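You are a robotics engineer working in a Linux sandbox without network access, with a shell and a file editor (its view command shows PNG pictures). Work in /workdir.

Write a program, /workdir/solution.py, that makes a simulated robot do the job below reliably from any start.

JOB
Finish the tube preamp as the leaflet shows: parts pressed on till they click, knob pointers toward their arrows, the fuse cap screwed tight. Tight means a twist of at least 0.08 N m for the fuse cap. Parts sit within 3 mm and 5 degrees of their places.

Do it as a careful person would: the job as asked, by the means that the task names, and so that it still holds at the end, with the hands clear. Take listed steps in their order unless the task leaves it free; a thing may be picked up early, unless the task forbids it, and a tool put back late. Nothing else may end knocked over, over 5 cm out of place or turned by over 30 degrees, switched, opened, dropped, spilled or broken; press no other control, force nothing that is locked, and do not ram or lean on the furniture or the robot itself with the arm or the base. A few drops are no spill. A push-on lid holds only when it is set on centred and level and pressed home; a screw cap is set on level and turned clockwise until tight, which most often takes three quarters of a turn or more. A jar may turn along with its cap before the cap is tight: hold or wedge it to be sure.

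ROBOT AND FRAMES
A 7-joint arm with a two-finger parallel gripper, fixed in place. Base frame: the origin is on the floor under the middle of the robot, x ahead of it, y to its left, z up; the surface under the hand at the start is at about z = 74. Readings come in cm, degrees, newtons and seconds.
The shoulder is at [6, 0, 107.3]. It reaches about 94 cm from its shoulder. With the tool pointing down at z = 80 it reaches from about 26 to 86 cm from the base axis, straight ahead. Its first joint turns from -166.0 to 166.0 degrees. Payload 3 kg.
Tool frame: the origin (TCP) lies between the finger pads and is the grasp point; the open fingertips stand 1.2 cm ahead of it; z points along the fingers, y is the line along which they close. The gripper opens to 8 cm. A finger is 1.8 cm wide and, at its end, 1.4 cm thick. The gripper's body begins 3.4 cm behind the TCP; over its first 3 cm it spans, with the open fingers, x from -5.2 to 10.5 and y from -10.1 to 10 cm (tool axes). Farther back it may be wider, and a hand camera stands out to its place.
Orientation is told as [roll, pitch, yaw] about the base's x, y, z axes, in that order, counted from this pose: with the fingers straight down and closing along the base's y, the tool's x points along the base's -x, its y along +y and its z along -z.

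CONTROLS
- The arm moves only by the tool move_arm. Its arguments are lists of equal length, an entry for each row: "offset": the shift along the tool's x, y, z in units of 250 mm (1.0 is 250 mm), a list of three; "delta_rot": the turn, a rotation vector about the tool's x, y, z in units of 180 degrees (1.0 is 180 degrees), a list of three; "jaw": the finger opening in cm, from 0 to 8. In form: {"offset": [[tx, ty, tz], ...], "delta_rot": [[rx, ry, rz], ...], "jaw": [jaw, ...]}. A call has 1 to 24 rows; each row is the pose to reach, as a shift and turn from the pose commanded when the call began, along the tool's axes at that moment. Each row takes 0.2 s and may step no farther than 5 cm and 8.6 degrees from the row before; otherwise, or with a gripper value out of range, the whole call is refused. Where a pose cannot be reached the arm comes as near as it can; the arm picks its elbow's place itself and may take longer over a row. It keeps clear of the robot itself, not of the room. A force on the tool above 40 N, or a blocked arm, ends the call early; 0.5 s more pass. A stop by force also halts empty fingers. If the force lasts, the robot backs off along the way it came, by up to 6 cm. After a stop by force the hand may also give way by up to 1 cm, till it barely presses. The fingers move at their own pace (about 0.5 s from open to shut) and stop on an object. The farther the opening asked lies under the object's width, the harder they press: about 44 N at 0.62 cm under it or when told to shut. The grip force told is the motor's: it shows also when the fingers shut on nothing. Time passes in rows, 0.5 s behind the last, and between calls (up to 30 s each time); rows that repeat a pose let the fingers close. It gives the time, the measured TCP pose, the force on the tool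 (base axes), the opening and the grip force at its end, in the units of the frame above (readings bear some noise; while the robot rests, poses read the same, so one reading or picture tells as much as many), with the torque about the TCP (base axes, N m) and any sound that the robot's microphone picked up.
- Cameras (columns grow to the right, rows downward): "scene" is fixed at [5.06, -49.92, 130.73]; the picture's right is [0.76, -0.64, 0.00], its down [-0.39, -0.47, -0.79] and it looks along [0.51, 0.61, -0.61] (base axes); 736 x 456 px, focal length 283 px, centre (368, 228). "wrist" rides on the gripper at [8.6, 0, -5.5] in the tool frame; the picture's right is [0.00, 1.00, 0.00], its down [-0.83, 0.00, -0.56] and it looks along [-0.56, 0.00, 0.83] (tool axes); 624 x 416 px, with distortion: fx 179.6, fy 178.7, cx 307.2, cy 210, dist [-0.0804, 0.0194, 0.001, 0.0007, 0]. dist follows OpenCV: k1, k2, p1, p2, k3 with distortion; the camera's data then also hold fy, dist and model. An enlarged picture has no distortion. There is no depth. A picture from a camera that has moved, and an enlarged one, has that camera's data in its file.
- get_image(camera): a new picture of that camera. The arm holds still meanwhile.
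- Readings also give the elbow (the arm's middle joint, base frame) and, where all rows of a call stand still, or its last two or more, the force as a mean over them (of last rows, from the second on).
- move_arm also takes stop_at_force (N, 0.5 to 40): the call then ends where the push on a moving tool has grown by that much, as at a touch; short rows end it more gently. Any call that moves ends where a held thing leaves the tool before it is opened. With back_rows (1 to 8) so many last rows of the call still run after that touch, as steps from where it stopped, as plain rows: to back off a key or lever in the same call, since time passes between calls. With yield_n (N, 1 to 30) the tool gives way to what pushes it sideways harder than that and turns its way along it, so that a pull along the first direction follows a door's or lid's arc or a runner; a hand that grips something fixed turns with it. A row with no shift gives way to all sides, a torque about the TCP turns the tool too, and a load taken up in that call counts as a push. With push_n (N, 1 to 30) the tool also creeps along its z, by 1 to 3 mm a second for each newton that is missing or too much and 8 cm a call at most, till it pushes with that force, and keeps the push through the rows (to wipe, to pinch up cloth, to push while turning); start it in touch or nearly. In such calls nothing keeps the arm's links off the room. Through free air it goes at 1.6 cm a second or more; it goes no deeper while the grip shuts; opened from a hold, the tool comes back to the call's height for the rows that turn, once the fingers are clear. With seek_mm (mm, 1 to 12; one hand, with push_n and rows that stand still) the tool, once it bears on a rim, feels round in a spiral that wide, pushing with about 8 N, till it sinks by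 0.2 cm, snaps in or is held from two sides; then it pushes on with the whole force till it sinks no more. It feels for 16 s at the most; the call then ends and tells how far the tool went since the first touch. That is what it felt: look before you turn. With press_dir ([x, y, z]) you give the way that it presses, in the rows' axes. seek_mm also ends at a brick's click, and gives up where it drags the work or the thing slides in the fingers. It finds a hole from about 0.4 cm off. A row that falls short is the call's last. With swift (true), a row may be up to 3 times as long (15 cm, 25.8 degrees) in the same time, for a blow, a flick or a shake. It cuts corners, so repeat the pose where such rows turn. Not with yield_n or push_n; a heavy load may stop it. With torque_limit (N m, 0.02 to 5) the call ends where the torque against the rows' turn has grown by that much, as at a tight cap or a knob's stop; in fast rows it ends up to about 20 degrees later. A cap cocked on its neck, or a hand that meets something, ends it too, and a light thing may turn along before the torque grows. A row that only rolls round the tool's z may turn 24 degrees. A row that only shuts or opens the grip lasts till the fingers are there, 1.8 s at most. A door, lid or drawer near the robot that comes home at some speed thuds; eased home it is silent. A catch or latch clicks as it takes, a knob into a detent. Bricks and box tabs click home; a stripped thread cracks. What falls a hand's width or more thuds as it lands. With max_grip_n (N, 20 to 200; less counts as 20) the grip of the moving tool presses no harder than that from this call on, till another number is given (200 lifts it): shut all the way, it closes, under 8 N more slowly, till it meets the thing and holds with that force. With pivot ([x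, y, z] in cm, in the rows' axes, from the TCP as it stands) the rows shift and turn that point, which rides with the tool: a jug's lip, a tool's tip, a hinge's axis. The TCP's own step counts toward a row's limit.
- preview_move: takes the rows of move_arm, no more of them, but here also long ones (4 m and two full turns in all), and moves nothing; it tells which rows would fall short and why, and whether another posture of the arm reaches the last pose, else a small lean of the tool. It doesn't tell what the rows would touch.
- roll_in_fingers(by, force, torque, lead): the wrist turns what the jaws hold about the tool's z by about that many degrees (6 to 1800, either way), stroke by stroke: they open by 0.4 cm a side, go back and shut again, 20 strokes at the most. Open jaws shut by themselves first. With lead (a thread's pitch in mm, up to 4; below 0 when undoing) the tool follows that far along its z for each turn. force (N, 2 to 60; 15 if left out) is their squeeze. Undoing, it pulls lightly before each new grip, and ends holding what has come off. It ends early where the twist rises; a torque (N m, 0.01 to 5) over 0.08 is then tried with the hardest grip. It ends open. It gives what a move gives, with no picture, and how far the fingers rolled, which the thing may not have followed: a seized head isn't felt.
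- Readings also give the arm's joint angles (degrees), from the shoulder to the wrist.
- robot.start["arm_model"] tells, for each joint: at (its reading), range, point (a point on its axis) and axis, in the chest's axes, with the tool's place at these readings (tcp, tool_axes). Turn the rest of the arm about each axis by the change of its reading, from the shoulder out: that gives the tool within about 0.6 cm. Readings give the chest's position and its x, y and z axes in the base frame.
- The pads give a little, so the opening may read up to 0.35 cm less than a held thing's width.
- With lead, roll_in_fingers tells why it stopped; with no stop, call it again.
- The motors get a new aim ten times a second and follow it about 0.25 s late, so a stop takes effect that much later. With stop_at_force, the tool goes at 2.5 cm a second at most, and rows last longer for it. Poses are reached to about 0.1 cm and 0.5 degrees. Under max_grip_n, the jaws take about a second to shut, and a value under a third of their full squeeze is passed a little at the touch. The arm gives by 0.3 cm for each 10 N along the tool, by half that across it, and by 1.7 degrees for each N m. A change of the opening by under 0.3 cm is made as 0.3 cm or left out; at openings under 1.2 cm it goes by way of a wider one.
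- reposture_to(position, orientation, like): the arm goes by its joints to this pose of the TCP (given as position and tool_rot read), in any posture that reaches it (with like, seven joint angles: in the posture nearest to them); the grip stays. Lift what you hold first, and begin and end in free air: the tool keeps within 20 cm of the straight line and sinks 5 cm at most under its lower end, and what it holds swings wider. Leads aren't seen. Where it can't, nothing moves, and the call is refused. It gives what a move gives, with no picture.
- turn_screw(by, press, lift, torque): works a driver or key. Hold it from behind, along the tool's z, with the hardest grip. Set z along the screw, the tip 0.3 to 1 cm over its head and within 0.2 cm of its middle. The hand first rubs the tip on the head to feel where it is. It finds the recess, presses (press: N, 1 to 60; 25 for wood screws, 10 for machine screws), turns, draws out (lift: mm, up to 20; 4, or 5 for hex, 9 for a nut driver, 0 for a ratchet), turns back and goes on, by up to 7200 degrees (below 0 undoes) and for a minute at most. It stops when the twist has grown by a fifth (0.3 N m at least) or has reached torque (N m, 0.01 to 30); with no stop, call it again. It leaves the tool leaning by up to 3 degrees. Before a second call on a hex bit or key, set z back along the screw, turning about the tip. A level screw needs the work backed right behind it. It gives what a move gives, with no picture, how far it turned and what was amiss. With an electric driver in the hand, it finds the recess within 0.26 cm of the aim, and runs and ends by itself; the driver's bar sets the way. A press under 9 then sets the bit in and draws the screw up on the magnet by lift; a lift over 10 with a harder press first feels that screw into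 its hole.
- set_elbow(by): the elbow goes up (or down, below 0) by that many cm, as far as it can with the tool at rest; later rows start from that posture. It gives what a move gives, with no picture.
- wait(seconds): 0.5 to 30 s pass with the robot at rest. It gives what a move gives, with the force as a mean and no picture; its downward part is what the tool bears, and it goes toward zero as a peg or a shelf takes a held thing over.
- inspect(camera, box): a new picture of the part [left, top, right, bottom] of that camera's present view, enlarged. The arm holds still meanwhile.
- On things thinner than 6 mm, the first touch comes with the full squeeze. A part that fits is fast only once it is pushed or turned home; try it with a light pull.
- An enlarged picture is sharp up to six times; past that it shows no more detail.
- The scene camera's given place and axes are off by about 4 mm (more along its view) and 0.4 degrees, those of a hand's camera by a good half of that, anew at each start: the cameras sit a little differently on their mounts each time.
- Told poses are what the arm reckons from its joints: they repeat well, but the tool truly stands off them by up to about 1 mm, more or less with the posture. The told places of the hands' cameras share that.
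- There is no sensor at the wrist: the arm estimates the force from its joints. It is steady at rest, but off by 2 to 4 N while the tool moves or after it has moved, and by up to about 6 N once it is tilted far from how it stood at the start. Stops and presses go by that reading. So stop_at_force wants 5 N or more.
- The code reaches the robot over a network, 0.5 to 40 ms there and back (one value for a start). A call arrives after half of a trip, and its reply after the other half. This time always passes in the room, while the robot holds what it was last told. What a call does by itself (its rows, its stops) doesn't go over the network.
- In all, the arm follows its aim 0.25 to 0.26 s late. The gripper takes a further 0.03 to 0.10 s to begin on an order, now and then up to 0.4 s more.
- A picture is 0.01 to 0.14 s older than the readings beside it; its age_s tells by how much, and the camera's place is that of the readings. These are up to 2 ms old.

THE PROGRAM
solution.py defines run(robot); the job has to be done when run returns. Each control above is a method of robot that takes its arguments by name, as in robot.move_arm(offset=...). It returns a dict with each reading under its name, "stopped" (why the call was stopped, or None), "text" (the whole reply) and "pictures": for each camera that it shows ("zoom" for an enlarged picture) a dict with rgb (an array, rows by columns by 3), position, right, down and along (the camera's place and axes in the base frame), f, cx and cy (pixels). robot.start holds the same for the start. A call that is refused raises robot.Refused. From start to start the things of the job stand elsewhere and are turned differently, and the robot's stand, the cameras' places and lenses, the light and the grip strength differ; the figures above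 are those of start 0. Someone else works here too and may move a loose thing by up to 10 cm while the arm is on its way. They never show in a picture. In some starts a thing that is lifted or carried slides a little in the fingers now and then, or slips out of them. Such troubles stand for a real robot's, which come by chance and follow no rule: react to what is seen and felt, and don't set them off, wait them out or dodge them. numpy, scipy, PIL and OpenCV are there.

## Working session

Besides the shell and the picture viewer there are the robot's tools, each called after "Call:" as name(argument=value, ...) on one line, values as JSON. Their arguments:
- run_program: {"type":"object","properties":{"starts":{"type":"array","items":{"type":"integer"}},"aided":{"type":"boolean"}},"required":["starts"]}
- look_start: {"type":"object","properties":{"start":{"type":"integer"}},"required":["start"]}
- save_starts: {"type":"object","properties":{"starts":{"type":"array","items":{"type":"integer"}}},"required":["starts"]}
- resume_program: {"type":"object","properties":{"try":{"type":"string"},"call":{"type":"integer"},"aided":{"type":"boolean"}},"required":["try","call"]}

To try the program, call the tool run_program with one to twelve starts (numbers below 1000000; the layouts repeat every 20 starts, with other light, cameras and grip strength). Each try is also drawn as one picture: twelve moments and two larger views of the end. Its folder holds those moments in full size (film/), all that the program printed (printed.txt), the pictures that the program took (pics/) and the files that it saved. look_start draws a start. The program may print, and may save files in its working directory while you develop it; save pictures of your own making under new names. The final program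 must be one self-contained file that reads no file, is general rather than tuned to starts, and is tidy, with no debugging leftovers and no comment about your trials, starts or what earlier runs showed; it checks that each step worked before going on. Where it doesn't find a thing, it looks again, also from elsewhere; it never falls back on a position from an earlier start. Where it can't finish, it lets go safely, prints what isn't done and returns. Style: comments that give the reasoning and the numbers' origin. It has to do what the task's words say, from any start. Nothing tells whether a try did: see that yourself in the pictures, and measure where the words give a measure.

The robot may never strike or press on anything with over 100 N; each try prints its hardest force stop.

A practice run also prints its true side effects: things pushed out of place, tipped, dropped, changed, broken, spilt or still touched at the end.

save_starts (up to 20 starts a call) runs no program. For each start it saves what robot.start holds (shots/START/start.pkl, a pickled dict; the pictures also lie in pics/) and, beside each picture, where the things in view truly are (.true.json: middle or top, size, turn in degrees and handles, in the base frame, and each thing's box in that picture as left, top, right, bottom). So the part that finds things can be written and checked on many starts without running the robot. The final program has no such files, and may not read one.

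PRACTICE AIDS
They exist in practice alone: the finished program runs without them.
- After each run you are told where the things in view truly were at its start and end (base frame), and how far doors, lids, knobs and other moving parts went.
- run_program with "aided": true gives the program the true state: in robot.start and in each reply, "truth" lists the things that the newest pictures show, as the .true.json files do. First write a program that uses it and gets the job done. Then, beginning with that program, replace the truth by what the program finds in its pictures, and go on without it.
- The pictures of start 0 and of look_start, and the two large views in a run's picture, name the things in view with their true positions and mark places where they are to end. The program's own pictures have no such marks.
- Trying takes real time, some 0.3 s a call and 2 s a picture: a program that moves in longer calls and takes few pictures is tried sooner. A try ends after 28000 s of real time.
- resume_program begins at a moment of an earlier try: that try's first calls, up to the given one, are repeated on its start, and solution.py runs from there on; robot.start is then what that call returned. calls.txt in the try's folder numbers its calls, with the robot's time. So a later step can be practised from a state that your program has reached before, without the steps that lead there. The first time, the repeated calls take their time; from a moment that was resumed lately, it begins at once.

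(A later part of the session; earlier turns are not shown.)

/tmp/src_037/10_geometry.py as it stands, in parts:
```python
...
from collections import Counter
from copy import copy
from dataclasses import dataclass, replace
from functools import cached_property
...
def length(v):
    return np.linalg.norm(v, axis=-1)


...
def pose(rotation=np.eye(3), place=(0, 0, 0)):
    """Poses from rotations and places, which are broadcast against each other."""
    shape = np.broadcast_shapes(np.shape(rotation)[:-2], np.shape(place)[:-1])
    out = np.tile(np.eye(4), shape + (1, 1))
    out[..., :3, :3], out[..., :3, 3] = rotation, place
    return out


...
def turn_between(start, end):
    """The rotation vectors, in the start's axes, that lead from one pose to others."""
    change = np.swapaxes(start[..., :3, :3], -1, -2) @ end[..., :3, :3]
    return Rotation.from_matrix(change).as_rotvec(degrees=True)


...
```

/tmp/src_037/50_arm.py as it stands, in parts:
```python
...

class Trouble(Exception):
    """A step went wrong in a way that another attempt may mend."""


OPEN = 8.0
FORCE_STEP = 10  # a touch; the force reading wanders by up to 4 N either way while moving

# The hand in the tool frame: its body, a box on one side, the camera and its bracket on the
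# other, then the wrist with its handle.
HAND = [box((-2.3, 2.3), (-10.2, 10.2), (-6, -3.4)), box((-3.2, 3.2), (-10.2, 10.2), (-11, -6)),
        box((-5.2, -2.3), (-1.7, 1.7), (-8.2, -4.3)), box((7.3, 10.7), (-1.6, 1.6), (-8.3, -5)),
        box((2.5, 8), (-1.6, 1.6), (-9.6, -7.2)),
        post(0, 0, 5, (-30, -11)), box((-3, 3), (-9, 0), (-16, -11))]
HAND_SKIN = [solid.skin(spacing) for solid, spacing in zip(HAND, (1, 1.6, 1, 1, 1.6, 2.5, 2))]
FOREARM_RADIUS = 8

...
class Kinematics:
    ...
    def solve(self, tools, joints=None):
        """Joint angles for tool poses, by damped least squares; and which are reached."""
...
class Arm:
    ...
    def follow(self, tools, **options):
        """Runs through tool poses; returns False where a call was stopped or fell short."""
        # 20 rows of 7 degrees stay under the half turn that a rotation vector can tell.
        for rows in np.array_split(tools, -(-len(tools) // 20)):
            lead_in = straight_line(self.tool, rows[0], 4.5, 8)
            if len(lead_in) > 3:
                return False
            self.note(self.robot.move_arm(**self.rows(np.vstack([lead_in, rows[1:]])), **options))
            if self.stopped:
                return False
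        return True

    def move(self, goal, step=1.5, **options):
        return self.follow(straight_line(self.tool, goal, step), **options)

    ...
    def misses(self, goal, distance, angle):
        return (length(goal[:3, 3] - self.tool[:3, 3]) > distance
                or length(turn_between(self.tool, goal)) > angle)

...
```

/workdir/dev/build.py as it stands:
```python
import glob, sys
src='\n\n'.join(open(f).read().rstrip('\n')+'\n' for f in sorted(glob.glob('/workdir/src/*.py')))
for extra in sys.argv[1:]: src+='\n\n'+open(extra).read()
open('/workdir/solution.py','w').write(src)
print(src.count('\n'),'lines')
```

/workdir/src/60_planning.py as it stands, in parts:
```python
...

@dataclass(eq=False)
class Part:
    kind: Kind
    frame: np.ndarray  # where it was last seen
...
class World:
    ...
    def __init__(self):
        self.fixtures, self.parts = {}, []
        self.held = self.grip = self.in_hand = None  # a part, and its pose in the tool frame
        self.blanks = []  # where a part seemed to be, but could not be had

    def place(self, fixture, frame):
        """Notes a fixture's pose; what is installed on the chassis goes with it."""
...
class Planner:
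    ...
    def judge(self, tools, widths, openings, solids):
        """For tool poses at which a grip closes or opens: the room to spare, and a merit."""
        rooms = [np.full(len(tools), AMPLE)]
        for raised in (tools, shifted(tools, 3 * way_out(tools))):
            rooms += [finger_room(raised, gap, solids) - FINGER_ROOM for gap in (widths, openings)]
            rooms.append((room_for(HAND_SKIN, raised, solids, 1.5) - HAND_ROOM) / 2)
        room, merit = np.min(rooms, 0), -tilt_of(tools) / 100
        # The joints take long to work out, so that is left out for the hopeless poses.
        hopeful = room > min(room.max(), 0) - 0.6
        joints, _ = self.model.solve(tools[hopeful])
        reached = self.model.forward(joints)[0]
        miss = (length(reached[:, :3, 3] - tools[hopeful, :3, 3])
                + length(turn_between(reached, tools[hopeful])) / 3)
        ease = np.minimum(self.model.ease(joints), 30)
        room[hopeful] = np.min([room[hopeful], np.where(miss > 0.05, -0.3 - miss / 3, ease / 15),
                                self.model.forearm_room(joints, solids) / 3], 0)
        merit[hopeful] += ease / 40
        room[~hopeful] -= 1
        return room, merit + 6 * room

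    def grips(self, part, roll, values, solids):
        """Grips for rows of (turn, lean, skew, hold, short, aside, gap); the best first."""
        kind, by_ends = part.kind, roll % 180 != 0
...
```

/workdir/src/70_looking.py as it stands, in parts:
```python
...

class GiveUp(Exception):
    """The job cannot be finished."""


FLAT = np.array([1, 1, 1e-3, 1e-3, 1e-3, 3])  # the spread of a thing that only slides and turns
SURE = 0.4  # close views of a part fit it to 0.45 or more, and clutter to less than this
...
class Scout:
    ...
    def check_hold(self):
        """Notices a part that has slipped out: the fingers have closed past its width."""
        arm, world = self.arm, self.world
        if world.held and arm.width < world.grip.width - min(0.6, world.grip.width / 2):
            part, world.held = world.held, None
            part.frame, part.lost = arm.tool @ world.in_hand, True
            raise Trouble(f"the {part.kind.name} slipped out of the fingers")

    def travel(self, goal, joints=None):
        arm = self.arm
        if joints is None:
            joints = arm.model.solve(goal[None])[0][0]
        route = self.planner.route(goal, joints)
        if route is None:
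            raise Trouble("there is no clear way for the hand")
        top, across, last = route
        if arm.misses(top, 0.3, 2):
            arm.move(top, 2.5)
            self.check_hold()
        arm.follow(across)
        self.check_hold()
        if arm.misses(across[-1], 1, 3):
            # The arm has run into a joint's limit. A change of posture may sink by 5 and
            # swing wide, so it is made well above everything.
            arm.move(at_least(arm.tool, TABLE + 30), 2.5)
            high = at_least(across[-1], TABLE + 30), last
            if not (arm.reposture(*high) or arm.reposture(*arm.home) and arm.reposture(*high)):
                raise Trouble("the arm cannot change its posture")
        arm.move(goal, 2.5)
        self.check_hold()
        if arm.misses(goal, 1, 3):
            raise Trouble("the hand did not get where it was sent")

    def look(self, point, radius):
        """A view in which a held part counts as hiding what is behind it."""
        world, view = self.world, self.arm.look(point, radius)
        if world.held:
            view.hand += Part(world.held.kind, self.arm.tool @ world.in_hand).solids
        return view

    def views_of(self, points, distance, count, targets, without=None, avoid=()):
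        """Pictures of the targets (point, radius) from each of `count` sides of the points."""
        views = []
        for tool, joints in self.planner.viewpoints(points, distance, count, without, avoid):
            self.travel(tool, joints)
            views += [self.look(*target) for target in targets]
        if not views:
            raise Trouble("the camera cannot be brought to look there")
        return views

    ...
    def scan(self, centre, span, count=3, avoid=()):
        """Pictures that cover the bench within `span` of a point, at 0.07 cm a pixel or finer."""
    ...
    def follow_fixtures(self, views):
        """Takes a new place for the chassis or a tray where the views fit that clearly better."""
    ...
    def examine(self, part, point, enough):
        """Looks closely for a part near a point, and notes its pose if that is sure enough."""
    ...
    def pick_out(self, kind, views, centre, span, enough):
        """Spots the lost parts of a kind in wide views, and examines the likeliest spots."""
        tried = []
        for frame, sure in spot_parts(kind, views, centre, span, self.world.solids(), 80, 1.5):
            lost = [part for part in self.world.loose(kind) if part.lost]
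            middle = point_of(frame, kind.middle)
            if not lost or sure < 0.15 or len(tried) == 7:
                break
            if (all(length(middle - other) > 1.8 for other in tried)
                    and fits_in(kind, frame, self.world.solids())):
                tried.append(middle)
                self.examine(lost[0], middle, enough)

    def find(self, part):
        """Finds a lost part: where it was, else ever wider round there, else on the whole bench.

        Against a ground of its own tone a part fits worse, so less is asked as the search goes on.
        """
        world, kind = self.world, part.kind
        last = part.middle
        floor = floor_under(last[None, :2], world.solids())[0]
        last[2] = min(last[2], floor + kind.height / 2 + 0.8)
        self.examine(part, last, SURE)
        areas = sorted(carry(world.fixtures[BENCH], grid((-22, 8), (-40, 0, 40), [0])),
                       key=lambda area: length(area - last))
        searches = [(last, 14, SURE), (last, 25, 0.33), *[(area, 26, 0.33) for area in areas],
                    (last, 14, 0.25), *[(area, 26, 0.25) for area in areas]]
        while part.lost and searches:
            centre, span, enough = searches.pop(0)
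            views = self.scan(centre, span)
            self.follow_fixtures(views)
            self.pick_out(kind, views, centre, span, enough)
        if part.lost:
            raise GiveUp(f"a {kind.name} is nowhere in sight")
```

```bash
cd /workdir && python3 - <<'EOF'
def sub(f,a,b):
    p='/workdir/src/'+f; s=open(p).read(); assert s.count(a)==1,(f,a,s.count(a)); open(p,'w').write(s.replace(a,b))
sub('10_geometry.py','from copy import copy\n','from contextlib import suppress\nfrom copy import copy\n')
sub('50_arm.py','''class Trouble(Exception):
    """A step went wrong in a way that another attempt may mend."""


''','')
sub('70_looking.py','''class GiveUp(Exception):
    """The job cannot be finished."""


''','')
sub('60_planning.py','''@dataclass(eq=False)
class Part:
''','''class Trouble(Exception):
    """A step went wrong in a way that another attempt may mend."""


class Blocked(Trouble):
    """The hand cannot be brought to a pose."""


class GiveUp(Exception):
    """The job cannot be finished."""


@dataclass(eq=False)
class Part:
''')
sub('60_planning.py','''        self.blanks = []  # where a part seemed to be, but could not be had
''','''        self.blanks = []  # where a part seemed to be, but could not be had
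        self.dead_ends = []  # tool poses that the hand was sent to in vain
''')
sub('60_planning.py','''        room[~hopeful] -= 1
''','''        room[~hopeful] -= 1
        for failed in self.world.dead_ends:  # the arm picks its own posture, which may fall short
            merit -= 2 * ((length((tools - failed)[:, :2, 3]) < 3)
                          & (length(turn_between(failed, tools)) < 25))
''')
sub('70_looking.py','''    def travel(self, goal, joints=None):
        arm = self.arm
        if joints is None:
            joints = arm.model.solve(goal[None])[0][0]
        route = self.planner.route(goal, joints)
        if route is None:
            raise Trouble("there is no clear way for the hand")
        top, across, last = route
        if arm.misses(top, 0.3, 2):
''','''    def travel(self, goal, joints=None):
        arm = self.arm
        route = self.planner.route(goal, arm.model.solve(goal[None])[0][0] if joints is None else joints)
        if route is None or not self.take_route(*route, goal):
            self.world.dead_ends.append(goal)
            raise Blocked("the hand did not get where it was sent")

    def take_route(self, top, across, last, goal):
        """Goes up, across and down; returns whether the hand has arrived."""
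        arm = self.arm
        if arm.misses(top, 0.3, 2):
'''.replace('''        route = self.planner.route(goal, arm.model.solve(goal[None])[0][0] if joints is None else joints)
''','''        if joints is None:
            joints = self.arm.model.solve(goal[None])[0][0]
        route = self.planner.route(goal, joints)
''').replace('''    def travel(self, goal, joints=None):
        arm = self.arm
''','''    def travel(self, goal, joints=None):
'''))
sub('70_looking.py','''                raise Trouble("the arm cannot change its posture")
        arm.move(goal, 2.5)
        self.check_hold()
        if arm.misses(goal, 1, 3):
            raise Trouble("the hand did not get where it was sent")
''','''                return False
        arm.move(goal, 2.5)
        self.check_hold()
        return not arm.misses(goal, 1, 3)
''')
sub('70_looking.py','''            self.travel(tool, joints)
            views += [self.look(*target) for target in targets]
        if not views:
            raise Trouble("the camera cannot be brought to look there")
''','''            with suppress(Blocked):  # the other sides have to do
                self.travel(tool, joints)
                views += [self.look(*target) for target in targets]
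        if not views:
            raise Blocked("the camera cannot be brought to look there")
''')
sub('70_looking.py','''                self.examine(lost[0], middle, enough)
''','''                with suppress(Blocked):
                    self.examine(lost[0], middle, enough)
''')
sub('70_looking.py','''        self.examine(part, last, SURE)
''','''        with suppress(Blocked):
            self.examine(part, last, SURE)
''')
sub('70_looking.py','''            views = self.scan(centre, span)
            self.follow_fixtures(views)
            self.pick_out(kind, views, centre, span, enough)
''','''            with suppress(Blocked):
                views = self.scan(centre, span)
                self.follow_fixtures(views)
                self.pick_out(kind, views, centre, span, enough)
''')
EOF
sed -n 20,75p src/70_looking.py; python3 dev/build.py dev/trace.py
```

```text
        self.planner = Planner(self.arm, self.world)

    def check_hold(self):
        """Notices a part that has slipped out: the fingers have closed past its width."""
        arm, world = self.arm, self.world
        if world.held and arm.width < world.grip.width - min(0.6, world.grip.width / 2):
            part, world.held = world.held, None
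            part.frame, part.lost = arm.tool @ world.in_hand, True
            raise Trouble(f"the {part.kind.name} slipped out of the fingers")

    def travel(self, goal, joints=None):
        if joints is None:
            joints = self.arm.model.solve(goal[None])[0][0]
        route = self.planner.route(goal, joints)
        if route is None or not self.take_route(*route, goal):
            self.world.dead_ends.append(goal)
            raise Blocked("the hand did not get where it was sent")

    def take_route(self, top, across, last, goal):
        """Goes up, across and down; returns whether the hand has arrived."""
        arm = self.arm
        if arm.misses(top, 0.3, 2):
            arm.move(top, 2.5)
            self.check_hold()
        arm.follow(across)
        self.check_hold()
        if arm.misses(across[-1], 1, 3):
            # The arm has run into a joint's limit. A change of posture may sink by 5 and
            # swing wide, so it is made well above everything.
            arm.move(at_least(arm.tool, TABLE + 30), 2.5)
            high = at_least(across[-1], TABLE + 30), last
            if not (arm.reposture(*high) or arm.reposture(*arm.home) and arm.reposture(*high)):
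                return False
        arm.move(goal, 2.5)
        self.check_hold()
        return not arm.misses(goal, 1, 3)

    def look(self, point, radius):
        """A view in which a held part counts as hiding what is behind it."""
        world, view = self.world, self.arm.look(point, radius)
        if world.held:
            view.hand += Part(world.held.kind, self.arm.tool @ world.in_hand).solids
        return view

    def views_of(self, points, distance, count, targets, without=None, avoid=()):
        """Pictures of the targets (point, radius) from each of `count` sides of the points."""
        views = []
        for tool, joints in self.planner.viewpoints(points, distance, count, without, avoid):
            with suppress(Blocked):  # the other sides have to do
                self.travel(tool, joints)
                views += [self.look(*target) for target in targets]
        if not views:
            raise Blocked("the camera cannot be brought to look there")
        return views

    def close_views(self, point, radius, count=2, without=None, avoid=()):
2249 lines
```

Call:
run_program(starts=[100,101,102,103,104,105,106,107,108,109,110,111], aided=true)

```text
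start 100: the program ran to its end; ended at 957 s after 601 calls; force stops 0; side effects: none; picture: runs/038_start100/film.png
truly, at the start (base frame, cm): preamp chassis middle [54.7, 12.7, 78.9], turned -78.0 degrees; small tube middle [66.7, 29.7, 75.9], turned -108.0 degrees; small tube middle [69.3, 52.0, 75.1], turned 136.0 degrees; small tube middle [74.4, 35.0, 75.8], turned -29.0 degrees; tube shield middle [56.5, 34.8, 77.2], turned -90.0 degrees; tube shield middle [63.5, 34.8, 77.2], turned -90.0 degrees; tube shield middle [70.5, 34.8, 77.2], turned -90.0 degrees; large tube middle [71.5, -15.4, 78.9], turned -90.0 degrees; plug-in transformer middle [71.5, -8.8, 77.9], turned -90.0 degrees; gain knob middle [64.0, -8.8, 75.5], turned -90.0 degrees; level knob middle [57.0, -8.8, 75.5], turned -90.0 degrees; fuse cap middle [63.0, -15.4, 76.1], turned -90.0 degrees; fittings tray middle [64.0, -12.0, 74.9], turned -90.0 degrees
truly, at the end (base frame, cm): preamp chassis middle [54.7, 12.7, 78.9], turned -78.0 degrees; small tube middle [52.7, 22.5, 81.8], turned -84.0 degrees; small tube middle [55.1, 10.8, 81.8], turned 3.0 degrees; small tube middle [53.9, 16.6, 81.8], turned -98.0 degrees; tube shield middle [52.7, 22.5, 81.7], turned -79.0 degrees; tube shield middle [55.1, 10.8, 81.7], turned -18.0 degrees; tube shield middle [53.9, 16.6, 81.7], turned -108.0 degrees; large tube middle [60.0, 13.8, 83.2], turned 147.0 degrees; plug-in transformer middle [58.4, 20.6, 82.2], turned 157.0 degrees; gain knob middle [48.1, 20.0, 80.0], turned -79.0 degrees; level knob middle [49.7, 12.2, 80.0], turned -78.0 degrees; fuse cap middle [52.6, 2.6, 80.9], turned 19.0 degrees; fittings tray middle [64.0, -12.0, 74.9], turned -90.0 degrees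; tube tray middle [64.0, 38.0, 74.9], turned -90.0 degrees; preamp leaflet middle [91.5, 13.6, 87.3], turned -92.0 degrees
The preamp is finished.

start 101: the program ran to its end; ended at 958 s after 611 calls; force stops 0; side effects: none; picture: runs/038_start101/film.png
truly, at the start (base frame, cm): preamp chassis middle [38.4, 48.2, 78.9], turned -43.0 degrees; small tube middle [12.6, 56.1, 75.1], turned -153.0 degrees; small tube middle [14.3, 78.9, 75.1], turned -48.0 degrees; small tube middle [36.4, 81.6, 75.0], turned 44.0 degrees; tube shield middle [22.4, 64.6, 77.2], turned -45.0 degrees; tube shield middle [27.4, 69.5, 77.2], turned -45.0 degrees; tube shield middle [32.3, 74.5, 77.2], turned -45.0 degrees; large tube middle [68.5, 39.7, 78.9], turned -45.0 degrees; plug-in transformer middle [63.9, 44.3, 77.9], turned -45.0 degrees; gain knob middle [58.5, 39.0, 75.5], turned -45.0 degrees; level knob middle [53.6, 34.1, 75.5], turned -45.0 degrees; fuse cap middle [62.5, 33.7, 76.1], turned -45.0 degrees
truly, at the end (base frame, cm): preamp chassis middle [38.4, 48.2, 78.9], turned -43.0 degrees; small tube middle [39.8, 46.8, 81.8], turned -122.0 degrees; small tube middle [35.4, 50.9, 81.8], turned -167.0 degrees; small tube middle [31.0, 55.0, 81.8], turned -107.0 degrees; tube shield middle [35.4, 50.9, 81.7], turned 107.0 degrees; tube shield middle [39.8, 46.8, 81.7], turned 17.0 degrees; tube shield middle [31.0, 55.0, 81.7], turned 107.0 degrees; large tube middle [42.0, 52.1, 83.2], turned 43.0 degrees; plug-in transformer middle [36.8, 56.7, 82.2], turned 52.0 degrees; gain knob middle [28.7, 50.3, 80.0], turned -43.0 degrees; level knob middle [34.6, 44.8, 80.0], turned -43.0 degrees; fuse cap middle [42.6, 38.8,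 80.9], turned -126.0 degrees; fittings tray middle [60.8, 36.8, 74.9], turned -45.0 degrees; tube tray middle [25.5, 72.1, 74.9], turned -45.0 degrees; preamp leaflet middle [62.4, 75.3, 87.3], turned -49.0 degrees
truly, parts that move: red gift box inner wall turns from 90 (shut) to 0 (open) degrees: -0 at the start, -0 to -0 on the way, -0 at the end
The preamp is finished.

start 102: the program ran to its end; ended at 939 s after 587 calls; force stops 0; side effects: none; picture: runs/038_start102/film.png
truly, at the start (base frame, cm): preamp chassis middle [55.7, 15.6, 78.9], turned 162.0 degrees; fuse middle [54.1, -10.0, 76.1], turned -92.0 degrees; small tube middle [59.1, 27.8, 75.1], turned -121.0 degrees; small tube middle [77.1, 44.5, 76.0], turned 2.0 degrees; small tube middle [70.2, 52.9, 75.0], turned 119.0 degrees; tube shield middle [56.5, 39.8, 77.2], turned -90.0 degrees; tube shield middle [63.5, 39.8, 77.2], turned -90.0 degrees; tube shield middle [70.5, 39.8, 77.2], turned -90.0 degrees; large tube middle [70.1, -10.5, 78.9], turned -92.0 degrees; plug-in transformer middle [70.3, -3.9, 77.9], turned -92.0 degrees; gain knob middle [62.8, -3.6, 75.5], turned -92.0 degrees; level knob middle [55.8, -3.4, 75.5], turned -92.0 degrees; fuse cap middle [61.6, -10.2, 76.1], turned -92.0 degrees; tube tray middle [64.0, 43.0, 74.9], turned -90.0 degrees; fittings tray middle [62.7, -6.8, 74.9], turned -92.0 degrees
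truly, at the end (base frame, cm): preamp chassis middle [55.7, 15.6, 78.9], turned 162.0 degrees; small tube middle [53.8, 16.2, 81.8], turned -152.0 degrees; small tube middle [59.5, 14.3, 81.8], turned 174.0 degrees; small tube middle [65.2, 12.5, 81.8], turned -96.0 degrees; tube shield middle [65.2, 12.5, 81.7], turned 102.0 degrees; tube shield middle [53.8, 16.2, 81.7], turned 32.0 degrees; tube shield middle [59.5, 14.3, 81.7], turned -158.0 degrees; large tube middle [54.1, 10.4, 83.2], turned 148.0 degrees; plug-in transformer middle [60.8, 8.5, 82.2], turned 148.0 degrees; gain knob middle [65.3, 17.7, 80.0], turned 162.0 degrees; level knob middle [57.7, 20.2, 80.0], turned 163.0 degrees; fuse cap middle [47.9, 22.3, 80.9], turned -106.0 degrees; tube tray middle [64.0, 43.0, 74.9], turned -90.0 degrees; fittings tray middle [62.7, -6.9, 74.9], turned -92.0 degrees; preamp leaflet middle [91.6, 17.1, 87.3], turned -90.0 degrees; yellow plug middle [83.7, 45.0, 75.1], turned -90.0 degrees
The preamp is finished.

start 103: the program ran to its end; ended at 898 s after 573 calls; force stops 0; side effects: none; picture: runs/038_start103/film.png
truly, at the start (base frame, cm): preamp chassis middle [55.7, 9.7, 78.9], turned -95.0 degrees; small tube middle [72.5, 29.0, 75.5], turned 170.0 degrees; small tube middle [63.5, 36.5, 77.8], turned -90.0 degrees; small tube middle [76.4, 23.2, 75.1], turned -101.0 degrees; tube shield middle [56.5, 29.8, 77.2], turned -90.0 degrees; tube shield middle [63.5, 29.8, 77.2], turned -90.0 degrees; tube shield middle [70.3, 29.8, 77.2], turned -89.0 degrees; large tube middle [71.6, -19.9, 78.9], turned -92.0 degrees; plug-in transformer middle [71.8, -13.3, 77.9], turned -92.0 degrees; gain knob middle [64.3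, -13.1, 75.5], turned -92.0 degrees; level knob middle [57.3, -12.9, 75.5], turned -92.0 degrees; fuse cap middle [63.1, -19.6, 76.1], turned -92.0 degrees
truly, at the end (base frame, cm): preamp chassis middle [55.7, 9.7, 78.9], turned -95.0 degrees; small tube middle [56.6, 19.7, 81.8], turned -147.0 degrees; small tube middle [55.5, 7.7, 81.8], turned -120.0 degrees; small tube middle [56.0, 13.7, 81.8], turned -129.0 degrees; tube shield middle [56.0, 13.7, 81.7], turned -65.0 degrees; tube shield middle [55.5, 7.7, 81.7], turned 130.0 degrees; tube shield middle [56.6, 19.7, 81.7], turned -34.0 degrees; large tube middle [61.0, 9.2, 83.2], turned -10.0 degrees; plug-in transformer middle [61.5, 16.2, 82.2], turned -165.0 degrees; gain knob middle [51.5, 18.6, 80.0], turned -95.0 degrees; level knob middle [50.7, 10.7, 80.0], turned -95.0 degrees; fuse cap middle [50.8, 0.6, 80.9], turned -65.0 degrees; tube tray middle [64.0, 33.0, 74.9], turned -90.0 degrees; fittings tray middle [64.2, -16.2, 74.9], turned -92.0 degrees; preamp leaflet middle [90.4, 8.5, 87.3], turned -88.0 degrees
The preamp is finished.

start 104: the program ran to its end; ended at 958 s after 595 calls; force stops 0; side effects: none; picture: runs/038_start104/film.png
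truly, at the start (base frame, cm): preamp chassis middle [55.0, 43.3, 78.9], turned 58.0 degrees; small tube middle [44.7, 47.1, 75.1], turned -22.0 degrees; small tube middle [40.3, 76.7, 75.0], turned 51.0 degrees; small tube middle [49.7, 61.8, 75.1], turned -50.0 degrees; tube shield middle [33.0, 54.0, 77.2], turned -45.0 degrees; tube shield middle [38.0, 58.9, 77.2], turned -45.0 degrees; tube shield middle [42.9, 63.9, 77.2], turned -45.0 degrees; large tube middle [78.7, 30.2, 78.9], turned -42.0 degrees; plug-in transformer middle [73.8, 34.6, 77.9], turned -42.0 degrees; gain knob middle [68.8, 29.0, 75.5], turned -42.0 degrees; level knob middle [64.1, 23.8, 75.5], turned -42.0 degrees; fuse cap middle [73.0, 23.9, 76.1], turned -42.0 degrees; fittings tray middle [71.1, 26.9, 74.9], turned -42.0 degrees
truly, at the end (base frame, cm): preamp chassis middle [55.0, 43.3, 78.9], turned 58.0 degrees; small tube middle [52.9, 39.9, 81.8], turned -1.0 degrees; small tube middle [56.0, 45.0, 81.8], turned -167.0 degrees; small tube middle [49.7, 34.8, 81.8], turned -162.0 degrees; tube shield middle [52.9, 39.9, 81.7], turned 103.0 degrees; tube shield middle [56.0, 45.0, 81.7], turned -3.0 degrees; tube shield middle [49.7, 34.8, 81.7], turned 57.0 degrees; large tube middle [50.4, 46.1, 83.2], turned -112.0 degrees; plug-in transformer middle [46.9, 40.1, 82.2], turned -147.0 degrees; gain knob middle [54.7, 33.4, 80.0], turned 59.0 degrees; level knob middle [59.0, 40.2, 80.0], turned 58.0 degrees; fuse cap middle [63.4, 49.2, 80.9], turned 143.0 degrees; fittings tray middle [71.1, 26.9, 74.9], turned -42.0 degrees; preamp leaflet middle [74.6, 64.2, 87.3], turned -45.0 degrees; green plug middle [86.0, 39.4, 75.1], turned -45.0 degrees; tube tray middle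 [36.1, 61.5, 74.9], turned -45.0 degrees
The preamp is finished.

start 105: the program ran to its end; ended at 1129 s after 677 calls; force stops 0; side effects: none; picture: runs/038_start105/film.png
truly, at the start (base frame, cm): preamp chassis middle [63.8, 17.4, 78.9], turned 32.0 degrees; small tube middle [62.8, 47.4, 75.5], turned 0.0 degrees; small tube middle [85.3, 36.2, 76.1], turned 129.0 degrees; small tube middle [70.0, 32.6, 75.0], turned -82.0 degrees; tube shield middle [66.5, 39.8, 77.2], turned -90.0 degrees; tube shield middle [73.5, 39.8, 77.2], turned -90.0 degrees; tube shield middle [80.5, 39.8, 77.2], turned -90.0 degrees; large tube middle [80.5, -9.9, 78.9], turned -92.0 degrees; plug-in transformer middle [80.6, -3.3, 77.9], turned -92.0 degrees; gain knob middle [73.1, -3.1, 75.5], turned -92.0 degrees; level knob middle [66.1, -3.0, 75.5], turned -92.0 degrees; fuse cap middle [72.0, -9.7, 76.1], turned -92.0 degrees
truly, at the end (base frame, cm): preamp chassis middle [63.8, 17.4, 78.9], turned 32.0 degrees; small tube middle [55.3, 12.2, 81.8], turned 50.0 degrees; small tube middle [60.5, 15.3, 81.8], turned 149.0 degrees; small tube middle [65.5, 18.5, 81.8], turned 35.0 degrees; tube shield middle [60.4, 15.3, 81.7], turned -133.0 degrees; tube shield middle [65.5, 18.5, 81.7], turned -148.0 degrees; tube shield middle [55.3, 12.2, 81.7], turned -124.0 degrees; large tube middle [61.0, 22.0, 83.2], turned -173.0 degrees; plug-in transformer middle [55.1, 18.2, 82.2], turned 7.0 degrees; gain knob middle [59.2, 8.7, 80.0], turned 32.0 degrees; level knob middle [66.0, 12.9, 80.0], turned 29.0 degrees; fuse cap middle [74.0, 19.0, 80.9], turned 86.0 degrees; fittings tray middle [73.0, -6.4, 74.9], turned -92.0 degrees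; preamp leaflet middle [101.5, 19.3, 87.3], turned -89.0 degrees; tube tray middle [74.0, 43.0, 74.9], turned -90.0 degrees; green plug middle [93.6, -8.0, 75.1], turned -90.0 degrees
The preamp is finished.

start 106: the program ran to its end; ended at 1017 s after 645 calls; force stops 0; side effects: none; picture: runs/038_start106/film.png
truly, at the start (base frame, cm): preamp chassis middle [66.0, -5.2, 78.9], turned -160.0 degrees; small tube middle [57.8, 21.5, 75.5], turned 0.0 degrees; small tube middle [78.7, 12.7, 75.8], turned -166.0 degrees; small tube middle [79.4, 25.1, 76.1], turned 71.0 degrees; tube shield middle [61.5, 14.8, 77.2], turned -90.0 degrees; tube shield middle [68.5, 14.8, 77.2], turned -90.0 degrees; tube shield middle [75.5, 14.8, 77.2], turned -90.0 degrees; large tube middle [76.1, -33.8, 78.9], turned -84.0 degrees; plug-in transformer middle [75.4, -27.2, 77.9], turned -84.0 degrees; gain knob middle [67.9, -28.0, 75.5], turned -84.0 degrees; level knob middle [61.0, -28.7, 75.5], turned -84.0 degrees; fuse cap middle [67.6, -34.6, 76.1], turned -84.0 degrees; fittings tray middle [68.3, -31.1, 74.9], turned -84.0 degrees
truly, at the end (base frame, cm): preamp chassis middle [65.9, -5.2, 78.9], turned -160.0 degrees; small tube middle [69.7, -3.9, 81.8], turned 133.0 degrees; small tube middle [64.1, -5.9, 81.8], turned 44.0 degrees; small tube middle [75.4, -1.9, 81.8], turned -9.0 degrees; tube shield middle [75.4, -1.9, 81.7], turned 110.0 degrees; tube shield middle [69.7, -3.9, 81.7], turned 15.0 degrees; tube shield middle [64.1, -5.9, 81.7], turned -100.0 degrees; large tube middle [67.8, -10.3, 83.2], turned 70.0 degrees; plug-in transformer middle [74.3, -7.8, 82.2], turned -5.0 degrees; gain knob middle [72.3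, 2.3, 80.0], turned -160.0 degrees; level knob middle [64.7, -0.3, 80.0], turned -160.0 degrees; fuse cap middle [55.7, -4.6, 80.9], turned 145.0 degrees; tube tray middle [69.0, 18.0, 74.9], turned -90.0 degrees; preamp leaflet middle [97.4, -5.9, 87.3], turned -92.0 degrees; yellow plug middle [88.7, 20.0, 75.1], turned -90.0 degrees; fittings tray middle [68.3, -31.1, 74.9], turned -84.0 degrees
Trying again: the level knob points beside its arrow.
The preamp is finished.

start 107: the program ran to its end; ended at 857 s after 541 calls; force stops 0; side effects: none; picture: runs/038_start107/film.png
truly, at the start (base frame, cm): preamp chassis middle [66.3, 17.9, 78.9], turned -1.0 degrees; small tube middle [56.5, 46.5, 77.8], turned -90.0 degrees; small tube middle [75.7, 37.3, 76.0], turned 101.0 degrees; small tube middle [65.5, 57.9, 75.1], turned 101.0 degrees; tube shield middle [56.5, 39.8, 77.2], turned -90.0 degrees; tube shield middle [63.5, 39.8, 77.2], turned -90.0 degrees; tube shield middle [70.5, 39.8, 77.2], turned -90.0 degrees; large tube middle [70.4, -10.4, 78.9], turned -91.0 degrees; plug-in transformer middle [70.6, -3.8, 77.9], turned -91.0 degrees; gain knob middle [63.1, -3.7, 75.5], turned -91.0 degrees; level knob middle [56.1, -3.6, 75.5], turned -91.0 degrees; fuse cap middle [61.9, -10.3, 76.1], turned -91.0 degrees; tube tray middle [64.0, 43.0, 74.9], turned -90.0 degrees
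truly, at the end (base frame, cm): preamp chassis middle [66.3, 17.9, 78.9], turned -1.0 degrees; small tube middle [68.3, 17.8, 81.8], turned -101.0 degrees; small tube middle [56.3, 18.0, 81.8], turned -170.0 degrees; small tube middle [62.3, 17.9, 81.8], turned -115.0 degrees; tube shield middle [56.3, 18.0, 81.7], turned 154.0 degrees; tube shield middle [62.3, 17.9, 81.7], turned -31.0 degrees; tube shield middle [68.3, 17.8, 81.7], turned 58.0 degrees; large tube middle [66.4, 23.2, 83.2], turned -171.0 degrees; plug-in transformer middle [59.4, 23.2, 82.2], turned 19.0 degrees; gain knob middle [57.7, 13.0, 80.0], turned -1.0 degrees; level knob middle [65.7, 12.9, 80.0], turned 0.0 degrees; fuse cap middle [75.7, 13.7, 80.9], turned -37.0 degrees; fittings tray middle [63.0, -6.9, 74.9], turned -91.0 degrees; preamp leaflet middle [92.3, 18.7, 87.3], turned -92.0 degrees; green plug middle [83.6, -8.0, 75.1], turned -90.0 degrees; tube tray middle [64.0, 43.0, 74.9], turned -90.0 degrees
The preamp is finished.

start 108: the program ran to its end; ended at 1024 s after 644 calls; force stops 0; side effects: none; picture: runs/038_start108/film.png
truly, at the start (base frame, cm): preamp chassis middle [59.2, 34.6, 78.9], turned -165.0 degrees; small tube middle [34.4, 47.6, 75.5], turned 50.0 degrees; small tube middle [38.1, 67.8, 75.1], turned -40.0 degrees; small tube middle [55.2, 50.3, 75.1], turned -78.0 degrees; tube shield middle [40.1, 46.9, 77.2], turned -45.0 degrees; tube shield middle [45.0, 51.8, 77.2], turned -45.0 degrees; tube shield middle [50.0, 56.8, 77.2], turned -45.0 degrees; large tube middle [84.8, 21.6, 78.9], turned -46.0 degrees; plug-in transformer middle [80.2, 26.4, 77.9], turned -46.0 degrees; gain knob middle [74.8, 21.1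, 75.5], turned -46.0 degrees; level knob middle [69.8, 16.2, 75.5], turned -46.0 degrees; fuse cap middle [78.7, 15.7, 76.1], turned -46.0 degrees; tube tray middle [43.1, 54.5, 74.9], turned -45.0 degrees
truly, at the end (base frame, cm): preamp chassis middle [59.2, 34.6, 78.9], turned -165.0 degrees; small tube middle [68.9, 37.2, 81.8], turned -90.0 degrees; small tube middle [57.3, 34.0, 81.8], turned -178.0 degrees; small tube middle [63.1, 35.6, 81.8], turned 121.0 degrees; tube shield middle [68.9, 37.2, 81.7], turned -180.0 degrees; tube shield middle [57.3, 34.0, 81.7], turned 96.0 degrees; tube shield middle [63.1, 35.6, 81.7], turned 80.0 degrees; large tube middle [60.7, 29.4, 83.2], turned -134.0 degrees; plug-in transformer middle [67.4, 31.4, 82.2], turned 171.0 degrees; gain knob middle [66.1, 41.6, 80.0], turned -164.0 degrees; level knob middle [58.4, 39.5, 80.0], turned -165.0 degrees; fuse cap middle [49.0, 35.9, 80.9], turned 140.0 degrees; preamp leaflet middle [80.0, 57.6, 87.3], turned -48.0 degrees; tube tray middle [43.1, 54.5, 74.9], turned -45.0 degrees; fittings tray middle [77.1, 18.9, 74.9], turned -46.0 degrees; yellow plug middle [55.6, 69.8, 75.1], turned -45.0 degrees
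Trying again: the fingers did not get hold of the small tube.
The preamp is finished.

start 109: the program ran to its end; ended at 937 s after 606 calls; force stops 0; side effects: none; picture: runs/038_start109/film.png
truly, at the start (base frame, cm): preamp chassis middle [56.8, 7.3, 78.9], turned -21.0 degrees; small tube middle [54.7, 39.5, 75.9], turned -90.0 degrees; small tube middle [58.1, 46.8, 75.1], turned -80.0 degrees; small tube middle [73.8, 39.1, 75.9], turned -117.0 degrees; tube shield middle [56.5, 29.8, 77.2], turned -90.0 degrees; tube shield middle [63.5, 29.8, 77.2], turned -90.0 degrees; tube shield middle [70.5, 29.8, 77.2], turned -90.0 degrees; large tube middle [70.9, -20.5, 78.9], turned -92.0 degrees; plug-in transformer middle [71.1, -13.9, 77.9], turned -92.0 degrees; gain knob middle [63.6, -13.7, 75.5], turned -92.0 degrees; level knob middle [56.6, -13.5, 75.5], turned -92.0 degrees; fuse cap middle [62.4, -20.3, 76.1], turned -92.0 degrees
truly, at the end (base frame, cm): preamp chassis middle [56.8, 7.3, 78.9], turned -21.0 degrees; small tube middle [47.5, 10.9, 81.8], turned 18.0 degrees; small tube middle [58.7, 6.6, 81.8], turned 144.0 degrees; small tube middle [53.1, 8.7, 81.8], turned -48.0 degrees; tube shield middle [47.5, 10.9, 81.7], turned -61.0 degrees; tube shield middle [58.7, 6.6, 81.7], turned -121.0 degrees; tube shield middle [53.1, 8.7, 81.7], turned -51.0 degrees; large tube middle [58.7, 12.3, 83.2], turned 174.0 degrees; plug-in transformer middle [52.1, 14.7, 82.2], turned -46.0 degrees; gain knob middle [47.1, 5.7, 80.0], turned -20.0 degrees; level knob middle [54.5, 2.8, 80.0], turned -21.0 degrees; fuse cap middle [64.2, 0.1, 80.9], turned -75.0 degrees; fittings tray middle [63.4, -16.9, 74.9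], turned -92.0 degrees; preamp leaflet middle [91.3, 9.5, 87.3], turned -87.0 degrees; tube tray middle [64.0, 33.0, 74.9], turned -90.0 degrees; green plug middle [83.7, -18.0, 75.1], turned -90.0 degrees
The preamp is finished.

start 110: the program ran to its end; ended at 1021 s after 654 calls; force stops 0; side effects: none; picture: runs/038_start110/film.png
truly, at the start (base frame, cm): preamp chassis middle [61.6, 17.8, 78.9], turned 114.0 degrees; small tube middle [57.5, 49.0, 76.1], turned -59.0 degrees; small tube middle [79.5, 47.1, 75.5], turned 170.0 degrees; small tube middle [50.7, 42.1, 75.1], turned -41.0 degrees; tube shield middle [61.5, 39.8, 77.2], turned -90.0 degrees; tube shield middle [68.5, 39.8, 77.2], turned -90.0 degrees; tube shield middle [75.5, 39.8, 77.2], turned -90.0 degrees; large tube middle [76.5, -10.4, 78.9], turned -90.0 degrees; plug-in transformer middle [76.5, -3.8, 77.9], turned -90.0 degrees; gain knob middle [69.0, -3.8, 75.5], turned -90.0 degrees; level knob middle [62.0, -3.8, 75.5], turned -90.0 degrees; fuse cap middle [68.0, -10.4, 76.1], turned -90.0 degrees
truly, at the end (base frame, cm): preamp chassis middle [61.6, 17.8, 78.9], turned 115.0 degrees; small tube middle [60.8, 19.6, 81.8], turned -124.0 degrees; small tube middle [65.8, 8.7, 81.8], turned 5.0 degrees; small tube middle [63.3, 14.2, 81.8], turned -77.0 degrees; tube shield middle [60.8, 19.6, 81.7], turned -51.0 degrees; tube shield middle [63.3, 14.2, 81.7], turned 83.0 degrees; tube shield middle [65.8, 8.7, 81.7], turned -145.0 degrees; large tube middle [56.7, 15.6, 83.2], turned 10.0 degrees; plug-in transformer middle [59.8, 9.3, 82.2], turned 0.0 degrees; gain knob middle [69.7, 12.2, 80.0], turned 117.0 degrees; level knob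 middle [66.4, 19.4, 80.0], turned 115.0 degrees; fuse cap middle [61.3, 28.1, 80.9], turned 123.0 degrees; preamp leaflet middle [96.7, 18.0, 87.3], turned -89.0 degrees; tube tray middle [68.9, 42.7, 74.9], turned -91.0 degrees; fittings tray middle [69.0, -7.0, 74.9], turned -90.0 degrees; yellow plug middle [88.7, 45.0, 75.1], turned -90.0 degrees
Trying again: the level knob points beside its arrow.
Trying again: the level knob points beside its arrow.
The preamp is finished.

start 111: the program ran to its end; ended at 1036 s after 631 calls; force stops 0; side effects: none; picture: runs/038_start111/film.png
truly, at the start (base frame, cm): preamp chassis middle [70.4, 2.4, 78.9], turned 23.0 degrees; small tube middle [77.4, 21.5, 76.0], turned 87.0 degrees; small tube middle [85.4, 33.7, 76.0], turned -110.0 degrees; small tube middle [72.8, 18.9, 75.6], turned -31.0 degrees; tube shield middle [66.5, 24.8, 77.2], turned -90.0 degrees; tube shield middle [73.5, 24.8, 77.2], turned -90.0 degrees; tube shield middle [80.5, 24.8, 77.2], turned -90.0 degrees; large tube middle [81.4, -25.0, 78.9], turned -93.0 degrees; plug-in transformer middle [81.8, -18.4, 77.9], turned -93.0 degrees; gain knob middle [74.3, -18.0, 75.5], turned -93.0 degrees; level knob middle [67.3, -17.7, 75.5], turned -93.0 degrees; fuse cap middle [72.9, -24.6, 76.1], turned -93.0 degrees
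truly, at the end (base frame, cm): preamp chassis middle [70.4, 2.3, 78.9], turned 23.0 degrees; small tube middle [72.2, 3.1, 81.8], turned -124.0 degrees; small tube middle [66.7, 0.8, 81.8], turned -90.0 degrees; small tube middle [61.2, -1.6, 81.8], turned 161.0 degrees; tube shield middle [72.2, 3.1, 81.7], turned -112.0 degrees; tube shield middle [61.2, -1.6, 81.7], turned 173.0 degrees; tube shield middle [66.7, 0.8, 81.7], turned 33.0 degrees; large tube middle [68.2, 7.3, 83.2], turned -96.0 degrees; plug-in transformer middle [61.9, 4.3, 82.2], turned 49.0 degrees; gain knob middle [64.5, -5.6, 80.0], turned 23.0 degrees; level knob middle [71.9, -2.5, 80.0], turned 23.0 degrees; fuse cap middle [80.7, 2.4, 80.9], turned -72.0 degrees; fittings tray middle [74.1, -21.2, 74.9], turned -93.0 degrees; preamp leaflet middle [103.4, 3.3, 87.3], turned -91.0 degrees; tube tray middle [73.8, 27.9, 74.9], turned -90.0 degrees
The preamp is finished.
```

```bash
cd /workdir && for s in 105 106 110; do echo == $s; sed -n '/TAKE gain knob/,$p' runs/038_start$s/trace.txt | cut -c1-190; done
```

```text
== 105
[c614 p77 t1045] TAKE gain knob [73.19 -3.24 75.49] lean 0 tilt 0 short 0.00 open 4.30 room 0.35
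    refit gain knob True shift [-0.13  0.01 -0.  ] turn 0.0 true-est [0.04 0.03 0.01] tilt 0/0 yaw -92.0/-91.5
[c623 p78 t1057]  INSTALL (-8.5, -5)
    in hand: width 2.03  true-est [-0.05  0.01 -0.06] tilt 1/0 yaw 32.0/31.9
     . 636  {'push_n': 9} [59.22, 8.63, 81.55] foot 79.14 F [-0.45, 1.04, 3.89] w 2.03   
     . 637  {'push_n': 9} [59.21, 8.62, 81.55] foot 79.14 F [-0.76, 2.5, 8.68] w 2.03   
     . 638  {'push_n': 16} [59.21, 8.68, 81.46] foot 79.05 F [-2.45, 1.53, 15.18] w 2.03  snap 
    refit gain knob True shift [ 0.07  0.06 -0.  ] turn 0.1 true-est [-0.08  0.    0.  ] tilt 0/0 yaw 32.0/31.4
[c644 p81 t1082] TAKE level knob [66.2  -3.04 75.49] lean 0 tilt 0 short 0.00 open 5.30 room 0.35
    refit level knob True shift [-0.07  0.03 -0.  ] turn 0.4 true-est [-0.03  0.01  0.01] tilt 0/0 yaw -92.0/-91.7
[c653 p82 t1096]  INSTALL (-0.5, -5)
    in hand: width 2.03  true-est [ 0.02  0.02 -0.01] tilt 1/0 yaw 31.0/31.7
     . 666  {'push_n': 9} [66.05, 12.74, 82.67] foot 80.19 F [-3.19, -0.01, 7.41] w 2.03   
     . 667  {'push_n': 9} [66.05, 12.74, 82.67] foot 80.19 F [-3.65, -0.22, 9.21] w 2.03   
     . 668  {'push_n': 9, 'seek_mm': 4} [65.9, 13.02, 81.65] foot 79.17 F [-0.95, -0.49, 6.96] w 2.03 stopped in row 3: it sank and bears again, or is held from two sides; the commanded pose
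     . 669  {'push_n': 9} [65.92, 13.04, 81.55] foot 79.07 F [-2.27, -1.32, 7.8] w 2.0   
     . 670  {'push_n': 16} [65.97, 12.97, 81.43] foot 78.95 F [-4.19, -2.32, 15.42] w 2.0  snap 
    refit level knob True shift [ 0.05  0.08 -0.  ] turn 2.4 true-est [-0.08  0.01  0.  ] tilt 0/0 yaw 29.0/29.2
[c677 p85 t1129] END cpu 100
== 106
[c568 p76 t919] TAKE gain knob [ 67.93 -27.96  75.5 ] lean 0 tilt 0 short 0.00 open 4.30 room 0.35
    refit gain knob True shift [ 0.02  0.07 -0.01] turn 0.4 true-est [ 0.05 -0.02  0.01] tilt 0/0 yaw -84.0/-84.2
[c577 p77 t931]  INSTALL (-8.5, -5)
    in hand: width 2.01  true-est [-0.02  0.01  0.11] tilt 0/0 yaw -161.0/-160.9
     . 587  {'push_n': 9} [72.33, 2.33, 81.43] foot 79.05 F [-2.02, -0.43, 4.11] w 2.01   
     . 588  {'push_n': 9} [72.33, 2.33, 81.43] foot 79.05 F [-4.3, 0.05, 9.16] w 2.01   
     . 589  {'push_n': 16} [72.33, 2.33, 81.42] foot 79.04 F [-4.82, -0.66, 15.46] w 2.01   
     . 590  {'push_n': 20} [72.29, 2.34, 81.31] foot 78.93 F [-6.07, 0.01, 19.37] w 2.01  snap 
    refit gain knob True shift [-0.04  0.03 -0.  ] turn 0.1 true-est [ 0.04 -0.08  0.  ] tilt 0/0 yaw -160.0/-160.4
[c596 p80 t956] TAKE level knob [ 60.98 -28.63  75.5 ] lean 0 tilt 0 short 0.00 open 5.30 room 0.35
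    refit level knob True shift [ 0.02  0.02 -0.  ] turn 0.3 true-est [-0.    0.01  0.01] tilt 0/0 yaw -84.0/-84.2
[c606 p81 t971]  INSTALL (-0.5, -5)
    in hand: width 2.01  true-est [ 0.02 -0.05  0.02] tilt 0/0 yaw -154.0/-161.0
     . 619  {'push_n': 9} [64.78, -0.35, 81.51] foot 79.09 F [-1.95, -1.04, 4.32] w 2.01   
     . 620  {'push_n': 9} [64.78, -0.36, 81.51] foot 79.09 F [-3.97, -0.49, 8.74] w 2.01   
     . 621  {'push_n': 16} [64.78, -0.35, 81.49] foot 79.07 F [-4.61, -1.38, 15.79] w 2.01   
     . 622  {'push_n': 20} [64.74, -0.32, 81.4] foot 78.98 F [-5.69, 0.37, 19.46] w 2.01  snap 
    refit level knob True shift [-0.04 -0.02 -0.  ] turn 7.3 true-est [-0.01  0.03  0.  ] tilt 0/0 yaw -153.0/-153.2
[c628 p84 t998] TROUBLE the level knob points beside its arrow
[c628 p84 t998] TAKE level knob [64.75 -0.31 80.  ] lean 0 tilt 0 short 0.00 open 4.30 room 0.35
    refit level knob True shift [-0.04  0.01 -0.  ] turn 0.1 true-est [-0.01  0.01  0.  ] tilt 0/0 yaw -153.0/-153.3
     . 637  {} [64.68, -0.28, 81.41] foot 79.00 F [-2.3, -2.1, -4.8] w 2.05   
    PULL True
    refit level knob True shift [-0.04 -0.   -0.  ] turn 0.5 true-est [-0.02  0.01  0.  ] tilt 0/0 yaw -160.0/-160.0
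[c645 p86 t1016] END cpu 73
== 110
[c549 p72 t884] TAKE gain knob [69.05 -3.82 75.5 ] lean 0 tilt 0 short 0.00 open 5.30 room 0.35
    refit gain knob True shift [ 0.06  0.01 -0.  ] turn 0.2 true-est [-0.12  0.01  0.01] tilt 0/0 yaw -90.0/-90.1
[c558 p73 t899]  INSTALL (-8.5, -5)
    in hand: width 2.01  true-est [ 0.02 -0.02  0.04] tilt 0/0 yaw 115.0/114.1
     . 569  {'push_n': 9} [69.9, 12.13, 82.56] foot 80.15 F [-2.49, -1.43, 6.84] w 2.01   
     . 570  {'push_n': 9} [69.89, 12.13, 82.56] foot 80.15 F [-1.53, -1.37, 8.38] w 2.01   
     . 571  {'push_n': 9, 'seek_mm': 4} [69.62, 12.23, 81.46] foot 79.05 F [-0.81, -1.54, 7.67] w 2.01 stopped in row 3: it sank and bears again, or is held from two sides; the commanded pos
     . 572  {'push_n': 9} [69.66, 12.22, 81.44] foot 79.03 F [-2.85, -2.11, 7.8] w 2.01   
     . 573  {'push_n': 16} [69.69, 12.22, 81.44] foot 79.03 F [-6.57, -2.9, 15.38] w 2.01   
     . 574  {'push_n': 20} [69.65, 12.19, 81.32] foot 78.91 F [-5.48, -3.44, 19.23] w 2.01  snap 
    refit gain knob True shift [-0.05  0.01 -0.  ] turn 1.9 true-est [-0.    0.01  0.  ] tilt 0/0 yaw 117.0/116.4
[c580 p76 t933] TAKE level knob [62.08 -3.8  75.5 ] lean 0 tilt 0 short 0.00 open 5.30 room 0.35
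    refit level knob True shift [-0.1   0.   -0.01] turn 0.1 true-est [0.02 0.   0.01] tilt 0/0 yaw -90.0/-90.2
[c590 p77 t946]  INSTALL (-0.5, -5)
    in hand: width 1.98  true-est [-0.15 -0.03 -0.1 ] tilt 0/0 yaw 131.0/114.7
     . 604  {'push_n': 9} [66.48, 19.45, 81.6] foot 79.18 F [-1.57, -1.56, 3.1] w 1.98   
     . 605  {'push_n': 9} [66.48, 19.46, 81.6] foot 79.18 F [-3.45, -2.23, 8.69] w 1.98   
     . 606  {'push_n': 16} [66.47, 19.47, 81.58] foot 79.16 F [-2.93, -2.71, 15.58] w 1.98   
     . 607  {'push_n': 20} [66.42, 19.5, 81.51] foot 79.09 F [-5.71, -1.79, 19.45] w 1.98  snap 
    refit level knob False shift [-0.01  0.   -0.  ] turn 16.2 true-est [-0.04  0.03  0.  ] tilt 0/0 yaw 131.0/130.6
    identify 0.64 2 [66.44 19.47 80.01] true-est [-0.04  0.03 -0.01] tilt 0/0 yaw 131.0/130.6
[c622 p82 t983]   examine level knob [66.45 19.47 80.  ] True true-est [-0.05  0.02  0.2 ] tilt 0/0 yaw 131.0/130.4
[c622 p82 t983] TROUBLE the level knob points beside its arrow
[c622 p82 t983] TAKE level knob [66.45 19.47 80.  ] lean 0 tilt 0 short 0.00 open 4.30 room 0.15
    refit level knob True shift [-0.01  0.02 -0.  ] turn 0.1 true-est [-0.04  0.01  0.  ] tilt 0/0 yaw 131.0/130.5
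     . 631  {} [66.44, 19.5, 81.49] foot 79.01 F [-0.1, -0.1, -4.8] w 2.05   
    PULL True
    refit level knob True shift [ 0.01  0.02 -0.  ] turn 5.0 true-est [-0.06 -0.09  0.  ] tilt 0/0 yaw 120.0/119.5
[c638 p84 t1004] TROUBLE the level knob points beside its arrow
[c638 p84 t1004] TAKE level knob [66.45 19.47 80.  ] lean 0 tilt 0 short 0.00 open 5.30 room 0.35
    refit level knob True shift [ 0.    0.02 -0.  ] turn 0.1 true-est [-0.05 -0.09  0.  ] tilt 0/0 yaw 120.0/119.4
     . 646  {} [66.45, 19.48, 81.4] foot 79.00 F [0.1, -0.7, -4.4] w 2.05   
    PULL True
    refit level knob True shift [-0.03  0.04 -0.  ] turn 0.6 true-est [-0.02 -0.11  0.  ] tilt 0/0 yaw 115.0/115.0
[c654 p86 t1021] END cpu 82
```

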